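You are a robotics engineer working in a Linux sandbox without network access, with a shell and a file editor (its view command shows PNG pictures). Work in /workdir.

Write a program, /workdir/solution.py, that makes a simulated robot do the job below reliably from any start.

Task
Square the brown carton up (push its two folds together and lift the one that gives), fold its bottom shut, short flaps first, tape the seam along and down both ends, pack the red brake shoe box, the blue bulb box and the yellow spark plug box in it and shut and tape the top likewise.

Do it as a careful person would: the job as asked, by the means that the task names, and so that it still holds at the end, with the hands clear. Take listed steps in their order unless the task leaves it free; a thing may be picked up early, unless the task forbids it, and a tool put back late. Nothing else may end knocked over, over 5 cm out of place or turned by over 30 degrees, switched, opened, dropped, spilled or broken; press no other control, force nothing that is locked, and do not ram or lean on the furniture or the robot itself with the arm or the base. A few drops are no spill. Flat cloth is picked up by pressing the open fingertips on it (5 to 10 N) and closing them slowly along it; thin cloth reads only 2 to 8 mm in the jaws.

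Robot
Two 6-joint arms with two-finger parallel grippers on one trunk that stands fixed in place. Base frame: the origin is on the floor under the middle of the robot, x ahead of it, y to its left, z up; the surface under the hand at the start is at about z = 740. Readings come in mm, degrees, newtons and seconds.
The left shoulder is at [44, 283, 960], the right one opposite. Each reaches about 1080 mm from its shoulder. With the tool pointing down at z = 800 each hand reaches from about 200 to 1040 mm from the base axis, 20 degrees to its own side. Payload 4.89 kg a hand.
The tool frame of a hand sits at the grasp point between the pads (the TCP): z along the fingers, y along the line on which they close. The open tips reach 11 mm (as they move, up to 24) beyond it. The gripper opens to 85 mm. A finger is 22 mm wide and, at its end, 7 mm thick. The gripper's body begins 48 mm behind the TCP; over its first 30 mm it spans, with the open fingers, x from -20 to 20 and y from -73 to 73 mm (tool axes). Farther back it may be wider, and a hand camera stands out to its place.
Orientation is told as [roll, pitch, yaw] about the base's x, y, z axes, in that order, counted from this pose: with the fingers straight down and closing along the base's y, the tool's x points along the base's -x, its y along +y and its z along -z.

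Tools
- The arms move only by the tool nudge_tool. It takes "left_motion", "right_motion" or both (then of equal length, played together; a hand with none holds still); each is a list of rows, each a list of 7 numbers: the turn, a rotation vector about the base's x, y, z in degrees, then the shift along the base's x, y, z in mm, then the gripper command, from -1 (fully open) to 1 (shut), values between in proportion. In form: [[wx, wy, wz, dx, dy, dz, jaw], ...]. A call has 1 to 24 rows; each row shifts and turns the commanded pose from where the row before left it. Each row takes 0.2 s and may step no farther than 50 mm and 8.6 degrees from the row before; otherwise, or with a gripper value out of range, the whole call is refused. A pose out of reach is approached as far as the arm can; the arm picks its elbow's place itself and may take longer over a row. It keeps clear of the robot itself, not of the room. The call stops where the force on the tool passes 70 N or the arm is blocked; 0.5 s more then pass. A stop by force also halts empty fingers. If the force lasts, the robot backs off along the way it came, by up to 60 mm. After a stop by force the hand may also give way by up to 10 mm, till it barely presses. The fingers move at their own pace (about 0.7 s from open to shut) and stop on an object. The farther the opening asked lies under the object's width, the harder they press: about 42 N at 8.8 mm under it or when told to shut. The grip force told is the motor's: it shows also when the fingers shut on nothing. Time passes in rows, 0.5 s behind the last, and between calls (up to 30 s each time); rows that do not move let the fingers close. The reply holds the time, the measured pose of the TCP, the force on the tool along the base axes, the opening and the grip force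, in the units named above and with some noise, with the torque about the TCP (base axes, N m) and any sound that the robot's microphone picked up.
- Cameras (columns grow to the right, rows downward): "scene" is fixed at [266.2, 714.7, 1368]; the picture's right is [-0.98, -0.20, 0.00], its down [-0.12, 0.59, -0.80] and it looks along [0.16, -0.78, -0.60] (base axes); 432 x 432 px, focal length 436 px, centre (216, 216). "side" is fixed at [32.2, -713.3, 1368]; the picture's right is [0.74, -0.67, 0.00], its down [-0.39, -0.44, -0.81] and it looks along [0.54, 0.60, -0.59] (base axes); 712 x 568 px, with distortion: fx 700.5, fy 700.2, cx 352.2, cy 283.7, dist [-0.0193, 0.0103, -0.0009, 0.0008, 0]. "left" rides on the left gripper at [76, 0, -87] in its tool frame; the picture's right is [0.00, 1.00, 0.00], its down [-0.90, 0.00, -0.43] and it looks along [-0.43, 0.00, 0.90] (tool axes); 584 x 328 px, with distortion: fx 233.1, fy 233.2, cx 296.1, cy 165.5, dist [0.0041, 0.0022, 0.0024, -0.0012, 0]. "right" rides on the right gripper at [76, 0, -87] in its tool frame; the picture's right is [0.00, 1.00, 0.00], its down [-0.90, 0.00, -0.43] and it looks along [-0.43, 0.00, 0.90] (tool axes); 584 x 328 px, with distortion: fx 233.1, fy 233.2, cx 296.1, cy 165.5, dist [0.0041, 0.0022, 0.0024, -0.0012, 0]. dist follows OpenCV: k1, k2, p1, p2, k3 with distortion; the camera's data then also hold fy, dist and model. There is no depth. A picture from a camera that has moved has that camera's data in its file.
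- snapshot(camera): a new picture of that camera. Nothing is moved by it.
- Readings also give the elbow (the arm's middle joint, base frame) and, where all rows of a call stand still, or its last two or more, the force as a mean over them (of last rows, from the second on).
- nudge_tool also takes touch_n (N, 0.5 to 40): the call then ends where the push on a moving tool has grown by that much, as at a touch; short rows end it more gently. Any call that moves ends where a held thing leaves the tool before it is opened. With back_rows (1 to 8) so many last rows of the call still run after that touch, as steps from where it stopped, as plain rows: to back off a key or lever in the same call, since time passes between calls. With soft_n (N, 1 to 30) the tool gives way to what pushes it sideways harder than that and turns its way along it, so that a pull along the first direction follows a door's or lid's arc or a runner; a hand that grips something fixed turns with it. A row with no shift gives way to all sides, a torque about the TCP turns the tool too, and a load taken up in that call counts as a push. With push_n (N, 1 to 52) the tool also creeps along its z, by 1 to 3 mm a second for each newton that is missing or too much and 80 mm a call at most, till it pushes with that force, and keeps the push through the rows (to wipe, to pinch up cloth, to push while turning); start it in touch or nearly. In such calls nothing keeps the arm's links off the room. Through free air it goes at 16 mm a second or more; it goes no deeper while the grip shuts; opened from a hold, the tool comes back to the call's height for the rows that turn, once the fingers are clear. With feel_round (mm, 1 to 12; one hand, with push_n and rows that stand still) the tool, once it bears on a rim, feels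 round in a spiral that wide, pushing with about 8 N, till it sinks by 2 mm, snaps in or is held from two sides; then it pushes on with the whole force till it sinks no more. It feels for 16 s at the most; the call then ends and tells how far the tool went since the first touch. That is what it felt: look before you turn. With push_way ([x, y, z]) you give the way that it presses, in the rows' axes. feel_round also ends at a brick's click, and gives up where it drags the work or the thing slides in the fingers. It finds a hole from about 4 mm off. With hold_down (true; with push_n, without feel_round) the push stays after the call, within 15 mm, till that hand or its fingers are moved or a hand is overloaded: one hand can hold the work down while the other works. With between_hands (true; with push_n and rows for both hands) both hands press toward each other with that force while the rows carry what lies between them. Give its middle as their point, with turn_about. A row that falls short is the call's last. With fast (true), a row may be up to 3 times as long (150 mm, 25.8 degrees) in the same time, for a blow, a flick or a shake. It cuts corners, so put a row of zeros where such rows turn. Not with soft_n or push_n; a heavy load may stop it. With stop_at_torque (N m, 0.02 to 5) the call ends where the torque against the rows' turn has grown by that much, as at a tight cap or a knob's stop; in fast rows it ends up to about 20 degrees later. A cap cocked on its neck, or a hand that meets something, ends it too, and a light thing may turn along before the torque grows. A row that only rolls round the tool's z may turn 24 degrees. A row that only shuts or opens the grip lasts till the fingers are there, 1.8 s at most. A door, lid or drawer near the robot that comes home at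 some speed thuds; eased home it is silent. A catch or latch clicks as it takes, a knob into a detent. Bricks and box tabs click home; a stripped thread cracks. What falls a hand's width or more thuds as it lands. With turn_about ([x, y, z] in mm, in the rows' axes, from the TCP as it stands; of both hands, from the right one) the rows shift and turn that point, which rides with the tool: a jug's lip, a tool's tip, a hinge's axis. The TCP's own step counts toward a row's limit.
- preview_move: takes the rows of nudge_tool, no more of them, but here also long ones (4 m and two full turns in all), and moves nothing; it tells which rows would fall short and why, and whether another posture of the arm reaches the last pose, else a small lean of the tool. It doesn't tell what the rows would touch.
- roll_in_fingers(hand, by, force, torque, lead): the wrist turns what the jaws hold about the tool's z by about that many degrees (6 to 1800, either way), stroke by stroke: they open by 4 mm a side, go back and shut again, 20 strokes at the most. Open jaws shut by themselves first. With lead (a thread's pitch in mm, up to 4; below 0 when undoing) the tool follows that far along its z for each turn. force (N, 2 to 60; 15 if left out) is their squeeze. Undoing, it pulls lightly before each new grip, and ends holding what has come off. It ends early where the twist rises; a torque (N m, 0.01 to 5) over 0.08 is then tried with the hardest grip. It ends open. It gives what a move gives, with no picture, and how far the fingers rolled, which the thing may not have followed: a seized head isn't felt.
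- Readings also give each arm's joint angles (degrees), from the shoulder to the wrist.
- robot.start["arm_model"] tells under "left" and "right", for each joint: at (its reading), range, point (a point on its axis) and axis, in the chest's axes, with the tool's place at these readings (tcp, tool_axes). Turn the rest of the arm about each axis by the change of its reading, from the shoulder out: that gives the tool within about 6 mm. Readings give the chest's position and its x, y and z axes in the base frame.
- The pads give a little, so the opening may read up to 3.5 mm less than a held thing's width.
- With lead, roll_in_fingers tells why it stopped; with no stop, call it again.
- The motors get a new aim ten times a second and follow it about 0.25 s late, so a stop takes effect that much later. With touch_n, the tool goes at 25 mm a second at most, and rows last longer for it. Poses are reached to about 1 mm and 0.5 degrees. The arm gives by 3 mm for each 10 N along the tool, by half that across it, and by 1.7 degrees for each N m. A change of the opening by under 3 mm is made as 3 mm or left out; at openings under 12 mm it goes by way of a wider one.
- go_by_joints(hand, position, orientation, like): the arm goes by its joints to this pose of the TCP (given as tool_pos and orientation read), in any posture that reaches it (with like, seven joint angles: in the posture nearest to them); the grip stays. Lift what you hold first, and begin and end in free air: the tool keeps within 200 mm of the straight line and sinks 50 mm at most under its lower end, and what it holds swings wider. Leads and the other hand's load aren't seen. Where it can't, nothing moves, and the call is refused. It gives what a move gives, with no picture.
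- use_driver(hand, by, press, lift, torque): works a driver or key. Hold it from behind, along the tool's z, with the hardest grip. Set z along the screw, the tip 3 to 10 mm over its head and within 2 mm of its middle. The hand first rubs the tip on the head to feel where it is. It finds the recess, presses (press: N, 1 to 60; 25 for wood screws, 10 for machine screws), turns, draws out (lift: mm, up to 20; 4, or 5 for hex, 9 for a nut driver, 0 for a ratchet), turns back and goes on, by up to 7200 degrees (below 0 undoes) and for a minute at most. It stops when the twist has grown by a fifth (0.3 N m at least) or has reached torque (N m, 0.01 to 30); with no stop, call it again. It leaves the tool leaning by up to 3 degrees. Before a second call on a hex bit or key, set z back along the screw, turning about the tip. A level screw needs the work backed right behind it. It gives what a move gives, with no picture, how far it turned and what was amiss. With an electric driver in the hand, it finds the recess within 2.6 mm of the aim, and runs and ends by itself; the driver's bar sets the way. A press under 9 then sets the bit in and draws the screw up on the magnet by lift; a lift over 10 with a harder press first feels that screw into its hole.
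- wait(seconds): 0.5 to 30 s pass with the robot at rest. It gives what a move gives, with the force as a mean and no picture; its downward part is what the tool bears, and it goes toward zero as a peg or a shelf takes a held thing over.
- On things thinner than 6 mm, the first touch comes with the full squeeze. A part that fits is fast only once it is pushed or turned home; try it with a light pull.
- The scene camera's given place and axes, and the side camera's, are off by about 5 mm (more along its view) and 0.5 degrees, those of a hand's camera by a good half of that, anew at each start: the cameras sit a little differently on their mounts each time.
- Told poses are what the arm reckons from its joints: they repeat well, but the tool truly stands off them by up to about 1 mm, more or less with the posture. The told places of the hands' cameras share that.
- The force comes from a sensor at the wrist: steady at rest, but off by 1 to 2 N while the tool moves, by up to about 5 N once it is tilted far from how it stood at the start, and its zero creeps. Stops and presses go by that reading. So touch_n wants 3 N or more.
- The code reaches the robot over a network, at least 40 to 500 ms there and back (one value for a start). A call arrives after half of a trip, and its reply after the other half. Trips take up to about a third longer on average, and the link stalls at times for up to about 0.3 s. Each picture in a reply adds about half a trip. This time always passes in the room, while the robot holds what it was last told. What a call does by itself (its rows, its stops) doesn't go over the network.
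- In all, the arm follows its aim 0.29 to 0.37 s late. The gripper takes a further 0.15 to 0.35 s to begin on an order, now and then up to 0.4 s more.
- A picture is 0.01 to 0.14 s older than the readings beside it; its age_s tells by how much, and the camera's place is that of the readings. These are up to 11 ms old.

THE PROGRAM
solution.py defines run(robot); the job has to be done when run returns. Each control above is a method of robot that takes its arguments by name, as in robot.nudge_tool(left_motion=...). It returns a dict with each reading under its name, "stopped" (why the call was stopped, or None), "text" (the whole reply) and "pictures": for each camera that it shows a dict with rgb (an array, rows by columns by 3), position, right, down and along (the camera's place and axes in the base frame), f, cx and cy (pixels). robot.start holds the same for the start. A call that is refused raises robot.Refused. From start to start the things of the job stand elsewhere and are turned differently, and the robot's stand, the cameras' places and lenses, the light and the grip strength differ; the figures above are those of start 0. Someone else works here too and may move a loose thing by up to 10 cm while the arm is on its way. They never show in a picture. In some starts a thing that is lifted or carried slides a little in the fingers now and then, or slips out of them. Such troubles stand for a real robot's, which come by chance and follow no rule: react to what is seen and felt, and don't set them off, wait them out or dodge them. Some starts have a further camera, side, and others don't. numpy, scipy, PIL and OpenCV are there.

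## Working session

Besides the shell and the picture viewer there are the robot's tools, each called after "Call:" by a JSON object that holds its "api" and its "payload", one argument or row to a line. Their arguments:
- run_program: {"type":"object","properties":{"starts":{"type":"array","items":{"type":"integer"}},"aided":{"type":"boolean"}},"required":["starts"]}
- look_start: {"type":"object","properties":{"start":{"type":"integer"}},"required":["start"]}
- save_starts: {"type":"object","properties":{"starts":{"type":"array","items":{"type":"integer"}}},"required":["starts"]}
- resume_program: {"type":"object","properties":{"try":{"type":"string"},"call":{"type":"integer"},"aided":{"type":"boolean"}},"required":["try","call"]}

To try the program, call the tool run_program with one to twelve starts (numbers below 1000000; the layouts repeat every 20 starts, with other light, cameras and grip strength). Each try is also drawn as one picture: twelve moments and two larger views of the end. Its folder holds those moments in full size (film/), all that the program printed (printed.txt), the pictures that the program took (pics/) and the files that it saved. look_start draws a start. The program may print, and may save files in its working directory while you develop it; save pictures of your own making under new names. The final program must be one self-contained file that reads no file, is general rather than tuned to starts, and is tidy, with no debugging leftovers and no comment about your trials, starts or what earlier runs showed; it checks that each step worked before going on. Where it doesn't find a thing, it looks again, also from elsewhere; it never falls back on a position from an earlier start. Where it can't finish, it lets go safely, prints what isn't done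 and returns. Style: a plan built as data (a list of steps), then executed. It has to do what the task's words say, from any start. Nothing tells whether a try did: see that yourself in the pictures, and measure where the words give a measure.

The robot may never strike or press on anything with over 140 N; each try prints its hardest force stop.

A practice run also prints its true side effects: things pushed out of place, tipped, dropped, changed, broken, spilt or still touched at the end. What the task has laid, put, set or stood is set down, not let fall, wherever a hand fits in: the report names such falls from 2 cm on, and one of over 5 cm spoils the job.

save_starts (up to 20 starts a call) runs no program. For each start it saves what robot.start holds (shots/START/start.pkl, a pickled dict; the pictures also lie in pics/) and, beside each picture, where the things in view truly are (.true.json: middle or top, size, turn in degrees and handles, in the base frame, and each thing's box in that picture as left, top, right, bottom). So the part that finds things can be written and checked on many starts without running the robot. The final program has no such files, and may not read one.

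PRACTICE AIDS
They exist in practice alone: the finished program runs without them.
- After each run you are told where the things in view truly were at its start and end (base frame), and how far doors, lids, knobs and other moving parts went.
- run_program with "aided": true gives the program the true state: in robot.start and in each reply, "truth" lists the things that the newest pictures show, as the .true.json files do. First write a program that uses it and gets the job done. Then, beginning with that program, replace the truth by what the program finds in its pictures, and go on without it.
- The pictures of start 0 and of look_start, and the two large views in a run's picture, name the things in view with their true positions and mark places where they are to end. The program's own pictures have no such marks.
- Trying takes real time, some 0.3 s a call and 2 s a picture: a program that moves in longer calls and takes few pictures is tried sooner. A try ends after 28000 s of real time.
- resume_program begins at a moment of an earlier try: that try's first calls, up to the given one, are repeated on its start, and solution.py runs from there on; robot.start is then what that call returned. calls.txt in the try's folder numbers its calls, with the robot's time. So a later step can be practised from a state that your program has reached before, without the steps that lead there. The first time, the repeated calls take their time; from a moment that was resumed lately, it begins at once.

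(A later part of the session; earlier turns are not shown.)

```bash
cd /workdir; cat dev/core.py dev/motion.py
```

```text
import itertools

import cv2
import numpy as np
from scipy import ndimage, optimize, stats
from scipy.spatial.transform import Rotation

X, Y, Z = np.eye(3)
HANDS = ('left', 'right')
OTHER = {'left': 'right', 'right': 'left'}
TABLE = 740.0


# ---------------------------------------------------------------- geometry

def vec(*v):
    return np.array(v, float)


def unit(v):
    v = np.asarray(v, float)
    return v / np.linalg.norm(v, axis=-1, keepdims=True)


def sind(a):
    return np.sin(np.radians(a))


def cosd(a):
    return np.cos(np.radians(a))


def wrap(a, mid=0.0, period=360.0):
    return (a - mid + period / 2) % period - period / 2 + mid


def heading(a):
    return vec(cosd(a), sind(a), 0)


def cross(a, b):
    return a[..., [1, 2, 0]] * b[..., [2, 0, 1]] - a[..., [2, 0, 1]] * b[..., [1, 2, 0]]


def rot(axis, degrees):
    x, y, z = unit(axis)
    K = np.array([[0, -z, y], [z, 0, -x], [-y, x, 0]])
    return np.eye(3) + sind(degrees) * K + (1 - cosd(degrees)) * K @ K


def pose(p=(0, 0, 0), R=np.eye(3)):
    T = np.eye(4)
    T[:3, :3], T[:3, 3] = R, p
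    return T


def flat_pose(x, y, yaw, z=TABLE):
    """A level pose, or an array of them."""
    T = np.tile(np.eye(4), np.shape(yaw) + (1, 1))
    T[..., 0, 0] = T[..., 1, 1] = cosd(yaw)
    T[..., 1, 0], T[..., 0, 1] = sind(yaw), -sind(yaw)
    T[..., 0, 3], T[..., 1, 3], T[..., 2, 3] = x, y, z
    return T


def aim(p, z, x):
    """The pose at p with its z along z and its x as near as can be to x."""
    z = unit(z)
    x = unit(x - z * (x @ z))
    return pose(p, np.column_stack([x, cross(z, x), z]))


def shifted(T, d):
    return pose(T[:3, 3] + d, T[:3, :3])


def place(T, points):
    """Points given in the frame T (or in each of an array of frames), in the outer frame."""
    points = np.asarray(points, float)
    return points @ np.swapaxes(T[..., :3, :3], -1, -2) + (T[..., None, :3, 3] if T.ndim > 2 else T[:3, 3])


def inv(T):
    return np.linalg.inv(T)


def turn_between(A, B):
    return Rotation.from_matrix(B[:3, :3] @ A[:3, :3].T).as_rotvec(degrees=True)


def blend(A, B, t):
    R = Rotation.from_rotvec(turn_between(A, B) * t, degrees=True).as_matrix()
    return pose(A[:3, 3] + (B[:3, 3] - A[:3, 3]) * t, R @ A[:3, :3])


def apart(A, B):
    """Distance in mm and angle in degrees between two poses."""
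    return np.linalg.norm(A[:3, 3] - B[:3, 3]), np.linalg.norm(turn_between(A, B))


def yaw_of(T):
    return np.degrees(np.arctan2(T[..., 1, 0], T[..., 0, 0]))


def slide(A, B, t):
    """The level pose a fraction t of the way from A to B, which may be arrays of poses."""
    x, y = np.moveaxis((A + t * (B - A))[..., :2, 3], -1, 0)
    return flat_pose(x, y, yaw_of(A) + t * wrap(yaw_of(B) - yaw_of(A)))


# ---------------------------------------------------------------- the arms

SHOULDER = vec(60, -420, 960)
UPPER_ARM, FOREARM, SIDE_STEP, WRIST, HAND = 425.0, 392.0, 134.0, 100.0, 242.0
JOINT_RANGE = np.array([[-160, 160], [-88, 105], [14, 161], [-60, 266], [16, 150], [-170, 170]], float)
MIRROR = np.diag([1.0, -1.0, 1.0, 1.0])


def joints_for(hand, T):
    """Joint angles (elbow up) for an array of tool poses; nan where out of reach."""
    T = MIRROR @ T @ MIRROR if hand == 'left' else np.asarray(T)
    x, z = T[..., :3, 0], T[..., :3, 2]
    w = T[..., :3, 3] - HAND * z - SHOULDER
    with np.errstate(invalid='ignore', divide='ignore'):
        q1 = np.arctan2(w[..., 1], w[..., 0]) - np.arcsin(SIDE_STEP / np.hypot(w[..., 0], w[..., 1]))
        out = np.stack([np.cos(q1), np.sin(q1), 0 * q1], -1)
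        side = cross(Z, out)
        q5 = np.arccos((z * side).sum(-1))
        d = unit(cross(z, side))
        far, high = ((w - WRIST * d) * out).sum(-1), (w - WRIST * d)[..., 2]
        q3 = np.arccos((far ** 2 + high ** 2 - UPPER_ARM ** 2 - FOREARM ** 2) / (2 * UPPER_ARM * FOREARM))
        q2 = np.arctan2(far, high) - np.arctan2(FOREARM * np.sin(q3), UPPER_ARM + FOREARM * np.cos(q3))
        q4 = q2 + q3 + np.arctan2(d[..., 2], (d * out).sum(-1))
        q6 = np.arctan2((cross(x, d) * z).sum(-1), -(d * x).sum(-1))
    return wrap(np.degrees(np.stack([q1, q2, q3, q4, q5, q6], -1)), JOINT_RANGE.mean(1))


def skeleton(hand, q):
    """The tool poses and the link spheres (centres, radii) for an array of joint angles."""
    q1, q2, q3, q4, q5, q6 = np.radians(q).T[:, :, None]
    out = np.cos(q1) * X + np.sin(q1) * Y
    side = cross(Z, out)
    elbow = SHOULDER + UPPER_ARM * (np.sin(q2) * out + np.cos(q2) * Z)
    wrist = elbow + FOREARM * (np.sin(q2 + q3) * out + np.cos(q2 + q3) * Z)
    d = np.cos(q2 + q3 - q4) * out - np.sin(q2 + q3 - q4) * Z
    z = np.cos(q5) * side + np.sin(q5) * cross(side, d)
    x = -np.cos(q6) * d - np.sin(q6) * cross(z, d)
    knee = wrist + SIDE_STEP * side
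    hub = knee + WRIST * d
    T = np.tile(np.eye(4), (len(q), 1, 1))
    T[:, :3] = np.stack([x, cross(z, x), z, hub + HAND * z], -1)
    foot = SHOULDER + 0 * out
    links = [(foot - 100 * Z, foot + 20 * Z, 66, 2), (foot + 138 * side, elbow + 138 * side, 62, 7),
             (elbow + 175 * side + (foot - elbow) / 28, elbow, 72, 1),
             (elbow + 70 * side, elbow + 20 * side, 60, 2), (elbow + 7 * side, wrist + 7 * side, 46, 8),
             (wrist - 8 * side, knee, 43, 4), (knee - 18 * d, hub, 43, 3), (hub - 16 * z, hub + 135 * z, 43, 5)]
    centres = np.stack([a + (b - a) * t for a, b, _, n in links for t in np.linspace(0, 1, n)], 1)
    radii = np.concatenate([[r] * n for _, _, r, n in links])
    if hand == 'left':
        return MIRROR @ T @ MIRROR, centres * vec(1, -1, 1), radii
    return T, centres, radii


def tip_length(width):
    """How far the fingertips reach beyond the TCP at an opening."""
    return np.sqrt(56.8 ** 2 - (width / 2 - 5.44) ** 2) - 32.2


def hand_spheres(width):
    """Rows of x, y, z, radius in the tool frame: palm, camera, cable box, knuckles and fingers."""
    tip = tip_length(width)
    side = [(24, -82, 22), (45 + width / 9, -74, 20), (width / 2 + 17, tip - 52, 18),
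            (width / 2 + 5, tip - 28, 11), (width / 2 + 4, tip - 9, 9)]
    return np.array([(0, 0, -68, 22), (86, 0, -98, 20), (54, 0, -114, 15), (-42, 0, -101, 25)]
                    + [(0, s * y, z, r) for y, z, r in side for s in (-1, 1)], float)


class Block:
    """A box-shaped obstacle: the pose of its middle and its half sizes."""

    def __init__(self, T, half):
        self.T, self.half = T, np.asarray(half, float)

    def distance(self, points):
        d = np.abs((points - self.T[:3, 3]) @ self.T[:3, :3]) - self.half
        return np.linalg.norm(np.maximum(d, 0), axis=-1) + np.minimum(d.max(-1), 0)


TRUNK = {'plate': Block(pose((25, 0, 700)), (140, 572, 97)),
         'mast': Block(pose((-87, 0, 1150)), (32, 32, 360)),
         'head': Block(pose((-40, 0, 1520)), (60, 125, 60))}


def arm_spheres(hand, q, extra):
    """Link spheres followed by the spheres `extra`, which ride on the tool."""
    T, centres, radii = skeleton(hand, q)
    return np.concatenate([centres, place(T, extra[:, :3])], 1), np.concatenate([radii, extra[:, 3]])


def gap(a, b):
    """The least gap between two sets of spheres, for each moment."""
    squares = (a[0] ** 2).sum(-1)[:, :, None] + (b[0] ** 2).sum(-1)[:, None] - 2 * a[0] @ b[0].transpose(0, 2, 1)
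    return (np.sqrt(np.abs(squares)) - a[1][:, None] - b[1]).min((1, 2))


def clearances(hand, q, extra, blocks):
    """For each row of joint angles, the room in mm to each block, to the arm itself and to the joints' stops."""
    centres, radii = arm_spheres(hand, q, extra)
    room = {name: (b.distance(centres[:, 3:]) - radii[3:]).min(1) for name, b in {**TRUNK, **blocks}.items()}

    def part(first, last=None):
        return centres[:, first:last], radii[first:last]

    room['itself'] = np.minimum(gap(part(0, 8), part(20)), gap(part(10, 20), part(30))) + 12
    room['upper arm'] = gap(part(0, 8), part(30, 46)) - 22
    room['joints'] = 8 * np.minimum(q - JOINT_RANGE[:, 0], JOINT_RANGE[:, 1] - q).min(1)
    room['reach'] = (UPPER_ARM + FOREARM) * (cosd(JOINT_RANGE[2, 0] / 2) - cosd(q[:, 2] / 2))
    return {name: np.nan_to_num(r, nan=-999.0) for name, r in room.items()}


def least_room(tasks, blocks):
    """`tasks` gives for one hand or both an array of poses [choice, moment] and the spheres that ride on the
    tool. Returns the least clearance of each choice; the joints have to get from each moment to the next."""
    rooms, bodies = [], []
    for hand, (poses, extra) in tasks.items():
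        q = np.unwrap(joints_for(hand, poses), period=360, axis=-2).reshape(-1, 6)
        rooms += clearances(hand, q, extra, blocks).values()
        bodies.append(arm_spheres(hand, q, extra))
    if len(bodies) == 2:
        rooms.append(np.nan_to_num(gap(*bodies), nan=-999.0))
    return np.min(rooms, 0).reshape(poses.shape[:-2]).min(-1)


# ---------------------------------------------------------------- moving

class Trouble(Exception):
    """A step did not work out."""


JOINT_SWEEP = vec(1.6, 1.6, 1.2, 0.8, 0.8, 0.5)
DOWN = np.diag([-1.0, 1.0, -1.0])
SHUT, WIDE, FINGER = 0.0, 85.0, 22.0
NO_LOAD = np.zeros((0, 4))
REST = {'left': pose((400, 330, 1150), DOWN), 'right': pose((400, -520, 1150), DOWN)}


class Arms:
    """The two arms: their commanded poses, their readings, and moves that keep clear of the known things."""

    def __init__(self, robot):
        self.robot, self.read = robot, dict(robot.start)
        self.aim = {h: self.pose(h) for h in HANDS}
        self.jaw = {h: SHUT if self.read[h + '_finger_force'] > 10 else min(self.width(h), WIDE) for h in HANDS}
        self.load = {h: NO_LOAD for h in HANDS}
        self.blocks = {'table': Block(pose((700, 0, TABLE - 100)), (540, 1200, 100))}
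        self.random = np.random.default_rng(0)
        self.sounds, self.holding_down = '', set()

    def note(self, reply):
        self.read.update(reply)
        self.sounds += str(reply.get('heard') or '')

    def pose(self, hand):
        R = Rotation.from_euler('xyz', self.read[hand + '_orientation'], degrees=True).as_matrix()
        return pose(self.read[hand + '_tool_pos'], R @ DOWN)

    def force(self, hand):
        return np.array(self.read[hand + '_wrist_force'], float)

    def width(self, hand):
        return self.read[hand + '_grip_width']

    def wait(self, seconds=0.5):
        self.note(self.robot.wait(seconds=seconds))

    def run(self, paths, step=45.0, turn=8.0, **options):
        """Play the hands' lists of poses together. False if the robot stopped early."""
        paths = {h: [p] if np.ndim(p) == 2 else list(p) for h, p in paths.items()}
        at, moments = {h: self.aim[h] for h in paths}, []
        self.holding_down -= set(paths)
        for goals in zip(*paths.values()):
            goals = dict(zip(paths, goals))
            n = int(max(np.ceil(np.max(np.divide(apart(at[h], goals[h]), (step, turn))) - 1e-6) for h in paths))
            n = max(n, 1)
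            moments += [{h: blend(at[h], goals[h], (i + 1) / n) for h in paths} for i in range(n)]
            at = goals
        while moments:
            rows = {h: [] for h in paths}
            for moment in moments[:24]:
                for h, T in moment.items():
                    row = [*turn_between(self.aim[h], T), *(T - self.aim[h])[:3, 3], 1 - 2 * self.jaw[h] / WIDE]
                    rows[h].append([float(x) for x in row])
                    self.aim[h] = T
            self.note(self.robot.nudge_tool(**{h + '_motion': r for h, r in rows.items()}, **options))
            if 'out of reach' in self.read['text']:
                self.read['stopped'] = self.read['stopped'] or 'a pose was out of reach'
            stopped = self.read['stopped']
            if not stopped:
                moments = moments[24:]
                continue
            self.aim = {h: self.pose(h) for h in HANDS}
            if 'held thing' not in stopped or any(len(self.load[h]) for h in paths):
                return False
            # Empty fingers have merely parted from what they were pushing: go on from here.
            done = np.argmin([sum(sum(apart(self.aim[h], m[h])) for h in paths) for m in moments[:24]])
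            return self.run({h: [m[h] for m in moments[done:]] for h in paths}, step, turn, **options)
        return True

    def move(self, paths, **options):
        if not self.run(paths, **options):
            raise Trouble('a move was stopped: ' + self.read['stopped'])

    def shift(self, hand, d, **options):
        self.move({hand: shifted(self.aim[hand], d)}, **options)

    def touch(self, hand, goal, newtons=4.0, step=4.0):
        """Go toward a pose till something is felt. Returns the distance that was left to go."""
        self.run({hand: goal}, step=step, touch_n=newtons)
        return apart(self.aim[hand], goal)[0]

    def hold_down(self, hand, newtons):
        """Press straight down, and keep pressing till the hand is moved again."""
        self.move({hand: [self.aim[hand]] * 8}, push_n=newtons, push_way=[0, 0, -1], hold_down=True)
        self.aim[hand] = self.pose(hand)
        self.holding_down.add(hand)

    def grip(self, hand, width):
        self.jaw[hand] = width
        self.move({hand: self.aim[hand]})

    def spheres(self, hand):
        return np.vstack([hand_spheres(min(max(self.jaw[hand], self.width(hand)), WIDE)), self.load[hand]])

    def between_arms(self, hand, q):
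        """The gap between one arm at these joint angles and the other where it is."""
        other = OTHER[hand]
        still = arm_spheres(other, joints_for(other, self.aim[other][None]), self.spheres(other))
        return np.nan_to_num(gap(arm_spheres(hand, q, self.spheres(hand)), still), nan=999.0)

    def room(self, hand, q):
        return np.array([*clearances(hand, q, self.spheres(hand), self.blocks).values(), self.between_arms(hand, q)])

    def easiest(self, hand, choices):
        """The index of the list of poses with room enough whose first is the least way off."""
        choices = np.array(choices)
        room = least_room({hand: (choices, self.spheres(hand))}, self.blocks)
        if OTHER[hand] in self.holding_down:
            room = np.minimum(room, self.between_arms(hand, joints_for(hand, choices[:, 0])) - 12)
        way = np.abs(joints_for(hand, choices[:, 0]) - joints_for(hand, self.aim[hand][None])) @ JOINT_SWEEP
        if room.max() < 0:
            raise Trouble('the %s hand cannot get there' % hand)
        return int(np.nanargmax(10 * np.minimum(room, 40) - way))

    def lift(self, hand, height):
        """Lift a hand till all of it is above a height, or as far as its arm has room."""
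        spheres = self.spheres(hand)
        lacking = height - (place(self.aim[hand], spheres[:, :3])[:, 2] - spheres[:, 3]).min()
        poses = np.array([shifted(self.aim[hand], up * Z) for up in np.linspace(0, max(lacking, 0), 20)])
        q = joints_for(hand, poses)
        room = np.array([*clearances(hand, q, spheres, {'shelf': self.blocks['shelf']}).values(),
                         self.between_arms(hand, q)])
        free = np.cumprod((room >= np.minimum(room[:, :1] - 2, 10)).all(0)).sum()
        self.touch(hand, poses[free - 1], 20, 5)

    def go(self, goals):
        """Take the hands to their poses one after the other; an arm that is in the way goes to rest first."""
        def free(hand):
            return self.between_arms(hand, joints_for(hand, goals[hand][None]))[0]

        for hand in sorted(goals, key=free, reverse=True):
            if free(hand) < 12 and OTHER[hand] not in self.holding_down:
                self.travel(OTHER[hand], REST[OTHER[hand]])
            self.travel(hand, goals[hand])

    def travel(self, hand, goal):
        """Take a hand to a pose along a way that keeps clear of everything known."""
        ends = joints_for(hand, np.array([self.aim[hand], goal]))
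        if not (np.abs(ends[1] - JOINT_RANGE.mean(1)) <= np.ptp(JOINT_RANGE, axis=1) / 2).all():
            raise Trouble('a pose is out of reach of the %s hand' % hand)
        at_ends = self.room(hand, ends) - 4

        def line(a, b, fine):
            return np.linspace(a, b, int(np.abs((b - a) * JOINT_SWEEP).max() / fine) + 2)

        def free(a, b):
            q = line(a, b, 3.0)
            away = np.abs(q[:, None] - ends).max(-1).T
            need = np.minimum(margin, (at_ends[:, :, None] + margin / 38 * away).min(1))
            return (self.room(hand, q) >= need).all()

        for margin in (30, 14, 6):
            way = self.find_way(hand, ends, free)
            if way:
                break
        else:
            raise Trouble('no free way for the %s hand' % hand)
        for a, b in zip(way, way[1:]):
            self.move({hand: self.thin(skeleton(hand, line(a, b, 1.0))[0]) + [goal] * 2 * (b is way[-1])})
        # Rows are steps from a commanded pose, so what the arm stands off in free air is taken out here.
        if np.max(np.divide(apart(self.pose(hand), goal), (1.0, 0.4))) > 1:
            self.aim[hand] = self.pose(hand)
            self.move({hand: [goal] * 2})

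    def find_way(self, hand, ends, free):
        """Corners of a free way in joint space: straight, over the top, or by two growing trees."""
        start, goal = ends
        lifted = [joints_for(hand, np.array([shifted(T, up * Z) for T in skeleton(hand, ends)[0]]))
                  for up in (70, 150, 250)]
        ways = [[start, goal]] + [[start, *q[part], goal] for q in lifted if not np.isnan(q).any()
                                  for part in ([0], [1], [0, 1])]
        for way in ways:
            if all(free(a, b) for a, b in zip(way, way[1:])):
                return way
        trees = [[[start]], [[goal]]]
        for i in range(900):
            grown, other = trees[i % 2], trees[1 - i % 2]
            target = start + (goal - start) * self.random.random() + self.random.normal(0, 20 + i / 40, 6)
            branch = min(grown, key=lambda b: np.linalg.norm(b[-1] - target))
            tip = branch[-1] + (target - branch[-1]) * min(1, 25 / np.linalg.norm(target - branch[-1]))
            if not free(branch[-1], tip):
                continue
            grown.append(branch + [tip])
            nearest = min(other, key=lambda b: np.linalg.norm(b[-1] - tip))
            if free(nearest[-1], tip):
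                way = (grown[-1] + nearest[::-1])[::-1 if i % 2 else 1]
                short = [0]
                while short[-1] < len(way) - 1:
                    k = short[-1]
                    short.append(next(j for j in range(len(way) - 1, k, -1) if j == k + 1 or free(way[k], way[j])))
                return [way[k] for k in short]
        return None

    @staticmethod
    def thin(poses):
        """As few of these closely spaced poses as one row each allows."""
        kept = [poses[0]]
        for T, following in zip(poses[1:], poses[2:]):
            distance, angle = apart(kept[-1], following)
            if distance > 44 or angle > 7.9:
                kept.append(T)
        return kept[1:] + [poses[-1]]
```

```bash
cd /workdir; cat dev/things.py
```

```text
# ---------------------------------------------------------------- the things and the ways to handle them

CARD = 3.5
LONG, SHORT, FLAP = 240.0, 170.0, 85.0
LONG_HINGE, SHORT_HINGE = 50.5, 47.0
BOTTOM, TOP = 0, 1
SHORT_FLAPS, LONG_FLAPS = 0, 1
ROLL_WITH_END_UP = {BOTTOM: 180, TOP: 0}
RIM_HEIGHT = {BOTTOM: 2 * LONG_HINGE + FLAP, TOP: 2 * LONG_HINGE + CARD}
# Card springs back: how far each pair of flaps is pushed (less over the packed boxes), and where it then rests.
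PUSHED_TO = {(BOTTOM, SHORT_FLAPS): 133, (TOP, SHORT_FLAPS): 110, (BOTTOM, LONG_FLAPS): 90, (TOP, LONG_FLAPS): 90}
RESTS_AT = {(BOTTOM, SHORT_FLAPS): 88, (TOP, SHORT_FLAPS): 71, (BOTTOM, LONG_FLAPS): 53, (TOP, LONG_FLAPS): 53}
# From this angle on, one long flap keeps the short flaps down.
COVERING = 55
# The flat carton's angle, and how far each hand is sent into its fold to squeeze it.
FLAT, OVERLAP = 3, 16.0
FOOTPRINT = cuboid(np.linspace(-124, 124, 7), np.linspace(-89, 89, 5), (0,))

# The gun's frame: x along the handle toward the head, y toward the roll, z along the roller's axis.
GUN = [('handle', np.vstack([cuboid((-55, 76), (-11, 11), (-10, 10)), cuboid((-55, 76), (-5, 5), (-16, 16))])),
       ('roll', drum(130.5, 26, 53, (-24, 24)))]
GUN_TOP = [('handle', drum(130.5, 26, 35.5, (26,)))]
GUN_BOTTOM = [('handle', drum(130.5, 26, 35.5, (-25,))),
              ('metal', vec((55, -12, -27), (55, 43, -27), (160, 43, -27), (237, -27, -27), (230, -35, -27)))]
GUN_HEIGHT, GUN_NOSE, HANDLE_WIDTH, HANDLE_END = 29.0, 243.0, 22.0, vec(-38, 0, 0)
# It lies on its plate; after a fall it may also lie on its back, or stand on edge. For each posture: the gun's pose
# over its place, the parts that are seen from above, and the width of its handle.
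ON_PLATE, ON_BACK, ON_ROLL, ON_ROLLER = range(4)
POSTURES = [(pose(GUN_HEIGHT * Z), GUN + GUN_TOP, HANDLE_WIDTH),
            (pose(21 * Z, rot(Y, -4) @ rot(X, 180)), GUN + GUN_BOTTOM, HANDLE_WIDTH),
            (pose(31 * Z, rot(Y, -22) @ rot(X, -90)), GUN, 32.0), (pose(18 * Z, rot(Y, -7) @ rot(X, 90)), GUN, 32.0)]
HANGING_SPHERES = vec((0, 0, 75, 45), (0, 0, 185, 85), (0, 0, 270, 70))
# What the camera of the hand that holds it sees: the sides of the handle; the edges of the plate, roll and handle.
SIDES_APART, SIDES_HEIGHT = 22.4, 10.0
CROSSING_EDGES = [cuboid((54.8,), range(27, 36, 2), (-25,)), drum(130.5, 26, 55, (-23.5,))[9:11],
                  cuboid((68,), range(-6, 7, 2), (16,))]
GUN_SPHERES = vec((-42, 0, 0, 20), (-10, 0, 0, 20), (22, 0, 0, 20), (131, 26, 0, 59), (192, -13, 0, 34),
                  (224, -26, 16, 20), (224, -26, -16, 20))
# The hand leans back from the head: so the pads lie slantwise on the handle, and the roller can be pressed on
# harder before the handle levers them open. Where the elbow does not allow that lean, there are lesser ones.
GUN_GRIPS = [aim((57, 0, 4), X * sind(a) - Z * cosd(a), -X) for a in range(30, -1, -2)]
GUN_HOLD = GUN_GRIPS[0]
# Slid and swung this far, the end of the handle blocks the camera's view.
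BLOCKING_HOLD = pose((42, 0, 4), rot(Y, -12) @ GUN_HOLD[:3, :3])
ROLLER, ROLLER_RADIUS = vec(235, -33, 0), 12.5

BOARD_HEIGHT = 18.0
LEAFLET_FOOT = pose((-96, 0, 0), rot(Y, 27))
LEAFLET = [('paper', place(LEAFLET_FOOT, cuboid((0,), (-210, 210), (0, 297))))]
BOX_SIZES = {'red': (115, 56, 36), 'blue': (78, 46, 44), 'yellow': (90, 28, 27)}
# Where each box goes so that the hand fits in beside it: x, y, yaw and roll in the carton, and the grip's offset.
PACKING = {'red': (-53, -11, -56, -5, 14), 'blue': (57, -18, -127, 8, 8), 'yellow': (-3, 32, 139, -8, -20)}


def leaning_parts(angle):
    """The carton on its lower long wall, with its short walls lifted by `angle` toward +x."""
    lower = cuboid((-121, 121), (-134, 134), (2,))
    return [('card', np.vstack([lower, lower + (SHORT * cosd(angle), 0, max(SHORT * sind(angle) - 2, 7))]))]


def carton_parts(roll, folds):
    """The panels of the squared carton over its place on the table; x runs along the long walls.

    `folds[end, kind, side]` are the angles of the flaps."""
    panels = []
    for kind, (out, across, half, wide, hinge) in enumerate(((X, Y, LONG / 2, SHORT / 2, SHORT_HINGE),
                                                             (Y, X, SHORT / 2, LONG / 2, LONG_HINGE))):
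        for side in (0, 1):
            axes = np.array([(2 * side - 1) * out, across, Z])
            panels.append(cuboid((half, half + CARD), (-wide - CARD, wide + CARD), (-hinge, hinge)) @ axes)
            for end in (BOTTOM, TOP):
                flap = place(pose((half, 0, hinge), rot(Y, -folds[end, kind, side])),
                             cuboid((0, CARD), (-wide, wide), (0, FLAP)))
                panels.append(flap * (1, 1, 2 * end - 1) @ axes)
    turned = np.array(panels) @ rot(X, roll).T
    return [('open card', panel - turned[..., 2].min() * Z) for panel in turned]


def middle_height(roll, folds):
    return carton_parts(roll, folds)[0][1][:, 2].mean()


def block_round(T, parts):
    corners = np.vstack([points for _, points in parts])
    return Block(T @ pose((corners.min(0) + corners.max(0)) / 2), np.ptp(corners, axis=0) / 2)


def riding(spheres, grip):
    """Spheres of a held thing, in the frame of the tool that stands at `grip` in the thing's frame."""
    return np.column_stack([place(inv(grip), spheres[:, :3]), spheres[:, 3]])


def backed(T, distance):
    return T @ pose((0, 0, -distance))


def fingertips(point, outward, lean, width, up=Z):
    """The hand leaning from `up` toward `outward`, camera outside, the inner edge of both tips at `point`."""
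    T = aim(point, -up * cosd(lean) - outward * sind(lean), outward)
    return T @ pose((FINGER / 2, 0, -tip_length(width)))


def squaring_hands(angle):
    """Hand poses at the low fold and at the rising fold, in the frame of the carton's lower long wall.

    On its way up the second hand turns so that one finger comes to bear on the top wall: from there on it
    holds the carton by itself."""
    lean = np.clip(angle - 65, 0, 30)
    squeeze = OVERLAP * np.interp(angle, (8, 15, 25), (1, 0.5, 0))
    rise = 22 * sind(lean)
    low = vec(-121 + squeeze + rise * cosd(angle) - np.interp(angle, (20, 70), (0, 3)), 0, 1 + rise)
    tilt, twist = np.interp(angle, (40, 68), (0, 26)), np.interp(angle, (68, 88), (0, 60))
    depth = np.interp(angle, (0, 30, 70, 86, 92, 110, 135), (15, 22, 20, 20, 25, 25, 23.5))
    height = max(1, 2 * CARD + SHORT * sind(angle) - depth)
    at_corner = SHORT * cosd(angle) + CARD * sind(angle) - (depth - CARD) * sind(tilt) * sind(twist)
    on_wall = ((height - CARD) * cosd(angle) + CARD) / sind(angle) if angle > 60 else at_corner
    high = vec(120 + max(at_corner, on_wall) - squeeze, 22 - 18 * sind(tilt), height)
    turned = pose(high, rot(Z, -twist) @ rot(X, -tilt)) @ fingertips(vec(0, -25, 0), X, 0, 50)
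    return np.array([fingertips(low, -X, lean, 60), turned])


def clamp_hands(height, tilt, gap_mm):
    """Hand poses on the two end walls at a height over the carton's place, tilted about its length."""
    return np.array([fingertips(s * X * (LONG / 2 + CARD + gap_mm) + height * Z, s * X, 30, 70, rot(X, tilt) @ Z)
                     for s in (-1, 1)])


def flap_hands(kind, angle, gap_mm=0.0):
    """Hand poses on two facing flaps folded in by `angle`, from the middle of the long flaps' hinges (the rim)."""
    axis, half, height = (Y, SHORT / 2, 0) if kind == LONG_FLAPS else (X, LONG / 2, SHORT_HINGE - LONG_HINGE)
    radius = np.interp(angle, (0, 60), (70, 60))
    lean = np.interp(angle, (0, 60, 90, 135), (12, 24, 24, 24) if kind == LONG_FLAPS else (6, 16, 18, 12))
    out = half - radius * sind(angle) + (CARD + gap_mm) * cosd(angle)
    up = height + radius * cosd(angle) + (CARD + gap_mm) * sind(angle)
    return np.array([fingertips(s * out * axis + up * Z, s * axis, lean, 50) for s in (-1, 1)])


def keeping_hand(up):
    """The hand that keeps both short flaps down, a finger on each, beside the long flap on the rim's +y side."""
    return fingertips(vec(0, 22, up), Y, 6, WIDE)


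def gun_at(along, up, lean):
    """The gun's pose with its roller's axis at (along, up) from the rim, rolling toward the rim's +x."""
    return aim(vec(along, 0, up), Y, X * sind(lean) - Z * cosd(lean)) @ pose(-ROLLER)


def holding_hand(along, stagger, radius, lean, angle=90):
    """The pose (from the rim) and the opening that keep a fingertip on the same spot of each long flap as it shuts.

    The spots are `radius` from the hinges and `stagger` before and behind `along`, so that the hand can lean aside."""
    across = SHORT / 2 - radius * sind(angle) + CARD * cosd(angle)
    width = min(2 * np.hypot(stagger, across) - 7, WIDE)
    middle = vec(along, 0, radius * cosd(angle) + CARD * sind(angle))
    return fingertips(middle, -unit((across, stagger, 0)), lean, width) @ pose(-FINGER * X), width


AT_END, ON_SEAM = LONG / 2 + CARD + ROLLER_RADIUS, CARD + ROLLER_RADIUS
# The roller's straight runs: from and to (along, up), the way that it presses, and the gun's lean.
FIRST_END = ((-AT_END, -56), (-AT_END, -4), (1, 0), 5)
SEAM = ((-117, ON_SEAM), (120, ON_SEAM), (0, -1), -20)
SECOND_END = ((AT_END, -6), (AT_END, -56), (-1, 0), -60)
# Its stops in free air, as along, up and lean.
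GUN_ARRIVES = (-AT_END - 30, -8, -2)
ROUND_FIRST_EDGE = [(-AT_END - 12, -4, 5), (-AT_END - 12, 32, -4)]
ROUND_SECOND_EDGE = [(120, ON_SEAM + 12, -20), (AT_END + 16, ON_SEAM + 8, -45), (AT_END + 16, -6, -60)]
GUN_LEAVES = [(AT_END + 10, -48, -56), (AT_END + 16, 10, -50), (AT_END + 20, 110, -35)]
# The other hand holds the flaps shut till the roller is on them, and steadies the carton for the second end.
FIRST_HOLD, FIRST_HOLD_UNTIL = (80, 29, 62, 45), -78
SECOND_HOLD, SECOND_HOLD_FROM = (-85, 0, 44, 15), 80


def box_grip(hue, size):
    """The tool's pose in a box's frame."""
    return pose((PACKING[hue][4], 0, size[2] / 2 + tip_length(size[1]) - 20), DOWN)


def packed_pose(hue, size, way):
    """A box's pose just over the floor of the upright carton, in one of four mirrored layouts."""
    x, y, yaw, roll, _ = PACKING[hue]
    T = pose((x, y, 2 * CARD + 3 + size[2] / 2 + size[1] / 2 * sind(abs(roll))), rot(Z, yaw) @ rot(X, roll))
    return pose(R=rot(Z, 180 * (way // 2))) @ (MIRROR @ T @ MIRROR if way % 2 else T)


def seen_hold(picture, tool):
    """How the gun sits in the fingers. The handle's width tells how near it is to the camera and roughly where it
    points; the edges that cross the picture farther off tell the rest."""
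    middle = int(picture.K[0, 2])
    slope = np.abs(ndimage.gaussian_filter(picture.rgb @ vec(1, -1, 0), (1, 1.2), order=(0, 1))) + 1e-3
    red = cv2.morphologyEx(picture.hues['red'][:205], cv2.MORPH_CLOSE, np.ones((1, 25), np.uint8)) > 0.5
    outline = {side: 20 + np.argmin(red[:, middle + 20 * side::side], 1) for side in (-1, 1)}
    across = ndimage.median_filter(outline[-1] + outline[1], 15)
    if across[-1] > 160:
        return BLOCKING_HOLD
    rows = np.arange(40 + np.argmax(across[:130]), len(red))

    def edge(side):
        rough = np.polyval(stats.siegelslopes(outline[side][rows], rows), rows).clip(20, 200).round().astype(int)
        near = rough[:, None] + np.arange(-4, 5)
        return stats.siegelslopes(np.average(near, 1, slope[rows[:, None], middle + side * near] ** 4), rows)

    widths = np.add(edge(-1), edge(1))
    depths = {row: picture.K[0, 0] * SIDES_APART / np.polyval(widths, row) for row in (55, 170)}
    near, far = (place(inv(tool), picture.on_ray((middle, row), depth)) * (1, 0, 1) for row, depth in depths.items())
    sides = aim(near, cross(far - near, Y), far - near)
    turns, slides = np.arange(-5, 5, 0.15), np.arange(0, 65, 0.7)
    guns = (np.array([sides @ pose(R=rot(Y, a)) for a in turns])[:, None]
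            @ np.array([pose((x, 0, -SIDES_HEIGHT)) for x in slides]))
    to_orange = np.clip(-ndimage.gaussian_filter(picture.blueness, 1.2, order=(1, 0)), 0, 0.12)
    score = sum(picture.sample(to_orange, place(tool @ guns, points)).mean(-1) for points in CROSSING_EDGES)
    return inv(guns.reshape(-1, 4, 4)[np.argmax(score - 0.002 * turns[:, None] ** 2)])


class Ground:
    """A map of the table top: how far each spot is from the edge and from anything that lies on it."""
    CELL, HEIGHT = 5.0, 75.0
    CORNER = vec(100, -1150, TABLE)

    def __init__(self, pictures, carton, gun):
        cells = self.CORNER + self.CELL * np.stack([*np.mgrid[:250, :380], np.zeros((250, 380))], -1)
        green = np.max([p.sample(p.hues['table'] * (p.light > -0.7), cells) for p in pictures], 0) > 0.6
        green = ndimage.binary_opening(ndimage.binary_closing(green), iterations=2)
        labels, _ = ndimage.label(ndimage.binary_opening(green, np.ones((13, 13))))
        areas = np.bincount(labels[labels > 0])
        spots = cells[np.isin(labels, np.flatnonzero(areas > areas.max() / 8))]
        (x, y), size, yaw = cv2.minAreaRect(np.float32(spots[:, :2]))
        self.table = Block(flat_pose(x, y, yaw, TABLE - 100), (size[0] / 2, size[1] / 2, 100))
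        self.front, self.back = np.percentile(spots[:, 0], (0.2, 99.8))
        taken = ~green & (self.table.distance(cells - 100 * Z) < -15) & (carton.distance(cells + 5 * Z) > 14)
        taken = ndimage.binary_opening(taken) | (gun.distance(cells + GUN_HEIGHT * Z) < 0)
        self.free = self.CELL * (ndimage.distance_transform_edt(~taken) - ndimage.distance_transform_edt(taken))

    def beside(self, points):
        index = np.nan_to_num((points - self.CORNER)[..., :2]) / self.CELL
        return ndimage.map_coordinates(self.free, np.moveaxis(index, -1, 0), order=1, mode='nearest')

    def distance(self, points):
        beside, over = self.beside(points), points[..., 2] - TABLE - self.HEIGHT
        return np.hypot(np.maximum(beside, 0), np.maximum(over, 0)) + np.minimum(np.maximum(beside, over), 0)

    def overhang(self, frames, outline):
        """For each frame, how far a footprint sticks out over the table's edge."""
        return np.maximum(self.table.distance(place(frames, outline) - 100 * Z).max(-1), 0)

    def room_for(self, frames, outline):
        return np.minimum(self.beside(place(frames, outline)).min(-1), 45 - 0.8 * self.overhang(frames, outline))


class Thing:
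    """Something on the table: its painted parts over a level pose, and where it was last seen."""
    hand = 'right'

    def __init__(self, name, parts, hue, area, least, spin):
        self.name, self.parts, self.hue, self.area, self.least, self.spin = name, parts, hue, area, least, spin
        self.place = self.shape = None

    def reshape(self, *shape):
        self.shape = shape

    def shapes(self):
        """The shapes in which it may be found, the likeliest first."""
        return [self.shape or ()]

    def twins(self, T):
        """The poses that look the same as T."""
        return [T]

    def looks(self):
        return self.parts

    def corners(self):
        return np.vstack([points for _, points in self.parts])

    def middle(self):
        """Where, on the table, the middle of its patch of colour lies."""
        return self.parts[0][1].mean(0) * (1, 1, 0)

    def distance(self, points):
        return np.min([block_round(self.place, [part]).distance(points) for part in self.parts], 0)

    def best_fit(self, pictures, within):
        """The best pose no farther than `within` from the last, the weight that it covers and how well it fits."""
        height = TABLE + 0.7 * self.corners()[:, 2].max()
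        patches = [T for p in pictures for T in p.patches(self.hue, height, *self.area)]
        seeds = [T @ pose(-self.middle()) for T in spun(patches, self.spin)]
        if self.place is not None:
            seeds = [self.place] + [T for T in seeds if apart(T, self.place)[0] < within]
        return fit(pictures, self.looks(), seeds, np.clip(np.ptp(self.corners()[:, 0]) / 12, 8, 30))

    def spot(self, pictures, within=140, shapes=None):
        """Find it in whichever shape fits best; the first has the benefit of the doubt. False if none fits."""
        before, found = self.shape or (), []
        for i, shape in enumerate(shapes or self.shapes()):
            self.reshape(*shape)
            T, total, quality = self.best_fit(pictures, within)
            if quality >= self.least:
                found.append((total * (1 if i else 1.03), T, shape))
        if not found:
            self.reshape(*before)
            return False
        _, T, shape = max(found, key=lambda f: f[0])
        self.reshape(*shape)
        self.place = T if self.place is None else min(self.twins(T), key=lambda twin: apart(twin, self.place)[1])
        return True


class Carton(Thing):
    """Leaning at first, by an angle that is FLAT when it lies folded; then a square tube, rolled about its length."""

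    def __init__(self):
        super().__init__('carton', None, 'card', (1.5e4, 3e5), 0.55, 90)
        self.reshape(FLAT, 0, np.zeros((2, 2, 2)))
        self.maybe = []

    def reshape(self, *shape):
        self.shape = self.lean, self.roll, self.folds = shape
        self.parts = carton_parts(self.roll, self.folds) if self.lean == 90 else leaning_parts(self.lean)

    def shapes(self):
        return [self.shape] + [s for s in self.maybe if not all(map(np.array_equal, s, self.shape))]

    def folded(self, flaps, angle):
        """Its shape with some flaps, an index into its folds, at another angle."""
        folds = self.folds.copy()
        folds[flaps] = angle
        return self.lean, self.roll, folds

    def twins(self, T):
        return [T, T @ pose(2 * self.middle(), rot(Z, 180))]

    def middle(self):
        return block_round(pose(), self.parts).T[:3, 3] * (1, 1, 0)

    def distance(self, points):
        return block_round(self.place, self.parts).distance(points)

    def rim(self, end):
        return self.place @ pose(RIM_HEIGHT[end] * Z)

    def tell_sides(self, pictures):
        """The flat carton's outline is the same both ways round: the slots between its upper flaps tell which."""
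        def slot_depth(T):
            depths = []
            for v, p in itertools.product((*range(-125, -55, 10), *range(65, 135, 10)), pictures):
                across = place(T, [(u, v, 11) for u in np.arange(38, 63)])
                if p.sample(p.hues['card'], across[[0, -1]]).min() > 0.5:
                    light = p.sample(p.light, across)
                    depths.append(np.median(light) - light.min())
            return np.mean(depths or [0])

        self.place = max(self.twins(self.place), key=slot_depth)

    def tape_seen(self, end, pictures):
        """For the first end, the seam and the second end: the share that is more orange than the card beside it."""
        def yellowness(picture, points):
            return -picture.sample(picture.blueness, place(self.rim(end), points), np.nan)

        runs = [cuboid((s * (LONG / 2 + CARD),), (0,), np.arange(-30, -5, 4)) for s in (-1, 1)]
        shares = []
        for points, facing in ((runs[0], -X), (cuboid(np.arange(-110, 111, 10), (0,), (CARD,)), Z), (runs[1], X)):
            gains = [np.fmax(yellowness(p, points + 9 * Y), yellowness(p, points - 9 * Y))
                     - np.fmin(yellowness(p, points + 48 * Y), yellowness(p, points - 48 * Y))
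                     for p in pictures if (place(inv(self.rim(end)), p.told[:3, 3]) - points[0]) @ facing > 20]
            shares.append(np.mean(np.any(np.array(gains) > 0.12, 0)))
        return shares


class Loose(Thing):
    """A thing to be picked up. `grip` is the tool's pose in the thing's frame to take it with, `hold` the one that it
    is held with, and `home` where it was first taken from."""
    grip = hold = home = None

    def way_up(self):
        """The tool's poses from taking it to holding it; it may turn in the fingers up to the fourth."""
        taken = pose(self.hold[:3, 3], self.grip[:3, :3])
        body = self.place @ self.body
        return [body @ T @ blend(taken, self.hold, min(i / 3, 1)) for i, T in enumerate(self.lifted())]


class Gun(Loose):
    opening, squeeze, spheres, best_hold = 45.0, SHUT, GUN_SPHERES, GUN_HOLD

    def __init__(self):
        super().__init__('tape gun', None, 'red', (1500, 6000), 0.4, 180)
        self.reshape(ON_PLATE)

    def reshape(self, posture):
        self.shape, self.posture = (posture,), posture
        self.body, parts, self.width = POSTURES[posture]
        self.parts, self.least = moved(self.body, parts), 0.4 if posture == ON_PLATE else 0.5

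    def shapes(self):
        postures = [ON_PLATE] if self.home is None else range(len(POSTURES))
        return [(p,) for p in sorted(postures, key=lambda p: p != self.posture)]

    def lifted(self):
        """Held level, its weight would turn it in the fingers: so the handle is drawn up about the nose till the gun
        hangs head down, well over the table. The nose is only pulled nearer where the arm would not reach."""
        pull = np.clip(np.linalg.norm((place(self.place, GUN_NOSE * X) - SHOULDER)[:2]) - 700, 0, 120)
        nose = vec(GUN_NOSE, 0, -GUN_HEIGHT)
        return [pose(nose + (-pull * (a / 70) ** 2, 0, up), rot(Y, a)) @ pose(-nose)
                for a, up in ((0, 0), (12, 0), (24, 0), (36, 0), (48, 14), (60, 30), (70, 95))]

    def best_fit(self, pictures, within):
        """It may have fallen far. A red box looks much like its handle, so the head has to fit by itself as well."""
        T, total, quality = super().best_fit(pictures, np.inf)
        return T, total, quality and min(quality, agreement(pictures, moved(T, self.parts[1:]))[1] + 0.1)

    def fetching(self, lean, turn):
        """Tool poses that take it by the end of its handle, draw it up till it hangs, stand it on its nose at its home,
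        and lay it down there: on its plate or, if it is on edge, on its roll, from where it is tipped over."""
        def at_end(at, posture, lean, turn):
            return backed(at @ pose(place(POSTURES[posture][0], HANDLE_END), rot(Y, lean) @ rot(Z, turn) @ DOWN), 15)

        def laid(a):
            at = home @ pose((length * (1 - sind(a)), 0, 8 + (length - 25) * cosd(a) / cosd(first)))
            return at_end(at, ON_ROLL if on_edge else ON_PLATE, -30 * cosd(a), turn + 180 * other_way)

        on_edge, other_way = self.posture in (ON_ROLL, ON_ROLLER), self.posture in (ON_BACK, ON_ROLLER)
        home, first = (self.home @ flat_pose(35, 45, 10, 0), 18) if on_edge else (self.home @ pose(30 * X), 6)
        length = GUN_NOSE - HANDLE_END[0]
        tipping = [home @ pose((0, -27, 6), rot(X, a)) @ pose(27 * Y) @ inv(home) @ laid(90) for a in (15, 30, 45, 55)]
        taking = [at_end(shifted(self.place, up * Z), self.posture, a, turn) for up, a in ((0, lean), (350, 0))]
        return [*taking, *map(laid, np.linspace(first, 90, 12)), *tipping * on_edge]

    def spot(self, pictures, within=140, shapes=None):
        if not super().spot(pictures, within, shapes):
            return False
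        elbow = joints_for(self.hand, self.place @ self.body @ np.array(GUN_GRIPS))[:, 2]
        self.grip = GUN_GRIPS[np.argmin(np.maximum(np.nan_to_num(elbow, nan=180), JOINT_RANGE[2, 1] - 5))]
        return True


class Box(Loose):
    """A box that lies on the board, the table or the carton's floor; on its back, unless it has fallen."""
    hand = 'left'

    def __init__(self, hue):
        super().__init__(hue + ' box', None, hue, (250, 1.1e4), 0.35, 360)
        self.reshape(BOARD_HEIGHT, False)

    def reshape(self, *shape):
        self.shape = self.level, self.on_side = shape
        self.size = vec(*BOX_SIZES[self.hue])[[0, 2, 1] if self.on_side else [0, 1, 2]]
        self.body = pose((self.level + self.size[2] / 2) * Z)
        self.parts = [(self.hue, place(self.body, centred(self.size)))]
        self.grip = self.best_hold = box_grip(self.hue, self.size)
        self.width, self.opening, self.squeeze = np.minimum(self.size[1] + vec(0, 26, -9), WIDE)
        radius = np.hypot(*self.size[1:]) / 2
        self.spheres = np.array([(x, 0, 0, radius) for x in np.linspace(-1, 1, 3) * (self.size[0] - radius) / 2])

    def shapes(self):
        sides = [False] if self.home is None else [False, True]
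        return [self.shape] + [s for s in itertools.product((BOARD_HEIGHT, 0), sides) if s != self.shape]

    def twins(self, T):
        return spun([T], 180)

    def lifted(self):
        return [pose(up * Z) for up in range(0, 121, 30)]

    def looks(self):
        """Its colour has to end where the box does."""
        return [('not ' + self.hue, place(self.body, centred(self.size + 24)))] + self.parts

    def spot(self, pictures, within=140, shapes=None):
        """A box that is still at its place also lies as it did. Of any other, one picture does not tell the height."""
        before = self.place
        if shapes is None and before is not None:
            if super().spot(pictures, within, [self.shape]) and apart(before, self.place)[0] < 12:
                return True
            self.place = before
            if len(pictures) == 1:
                return False
        return super().spot(pictures, within, shapes)
```

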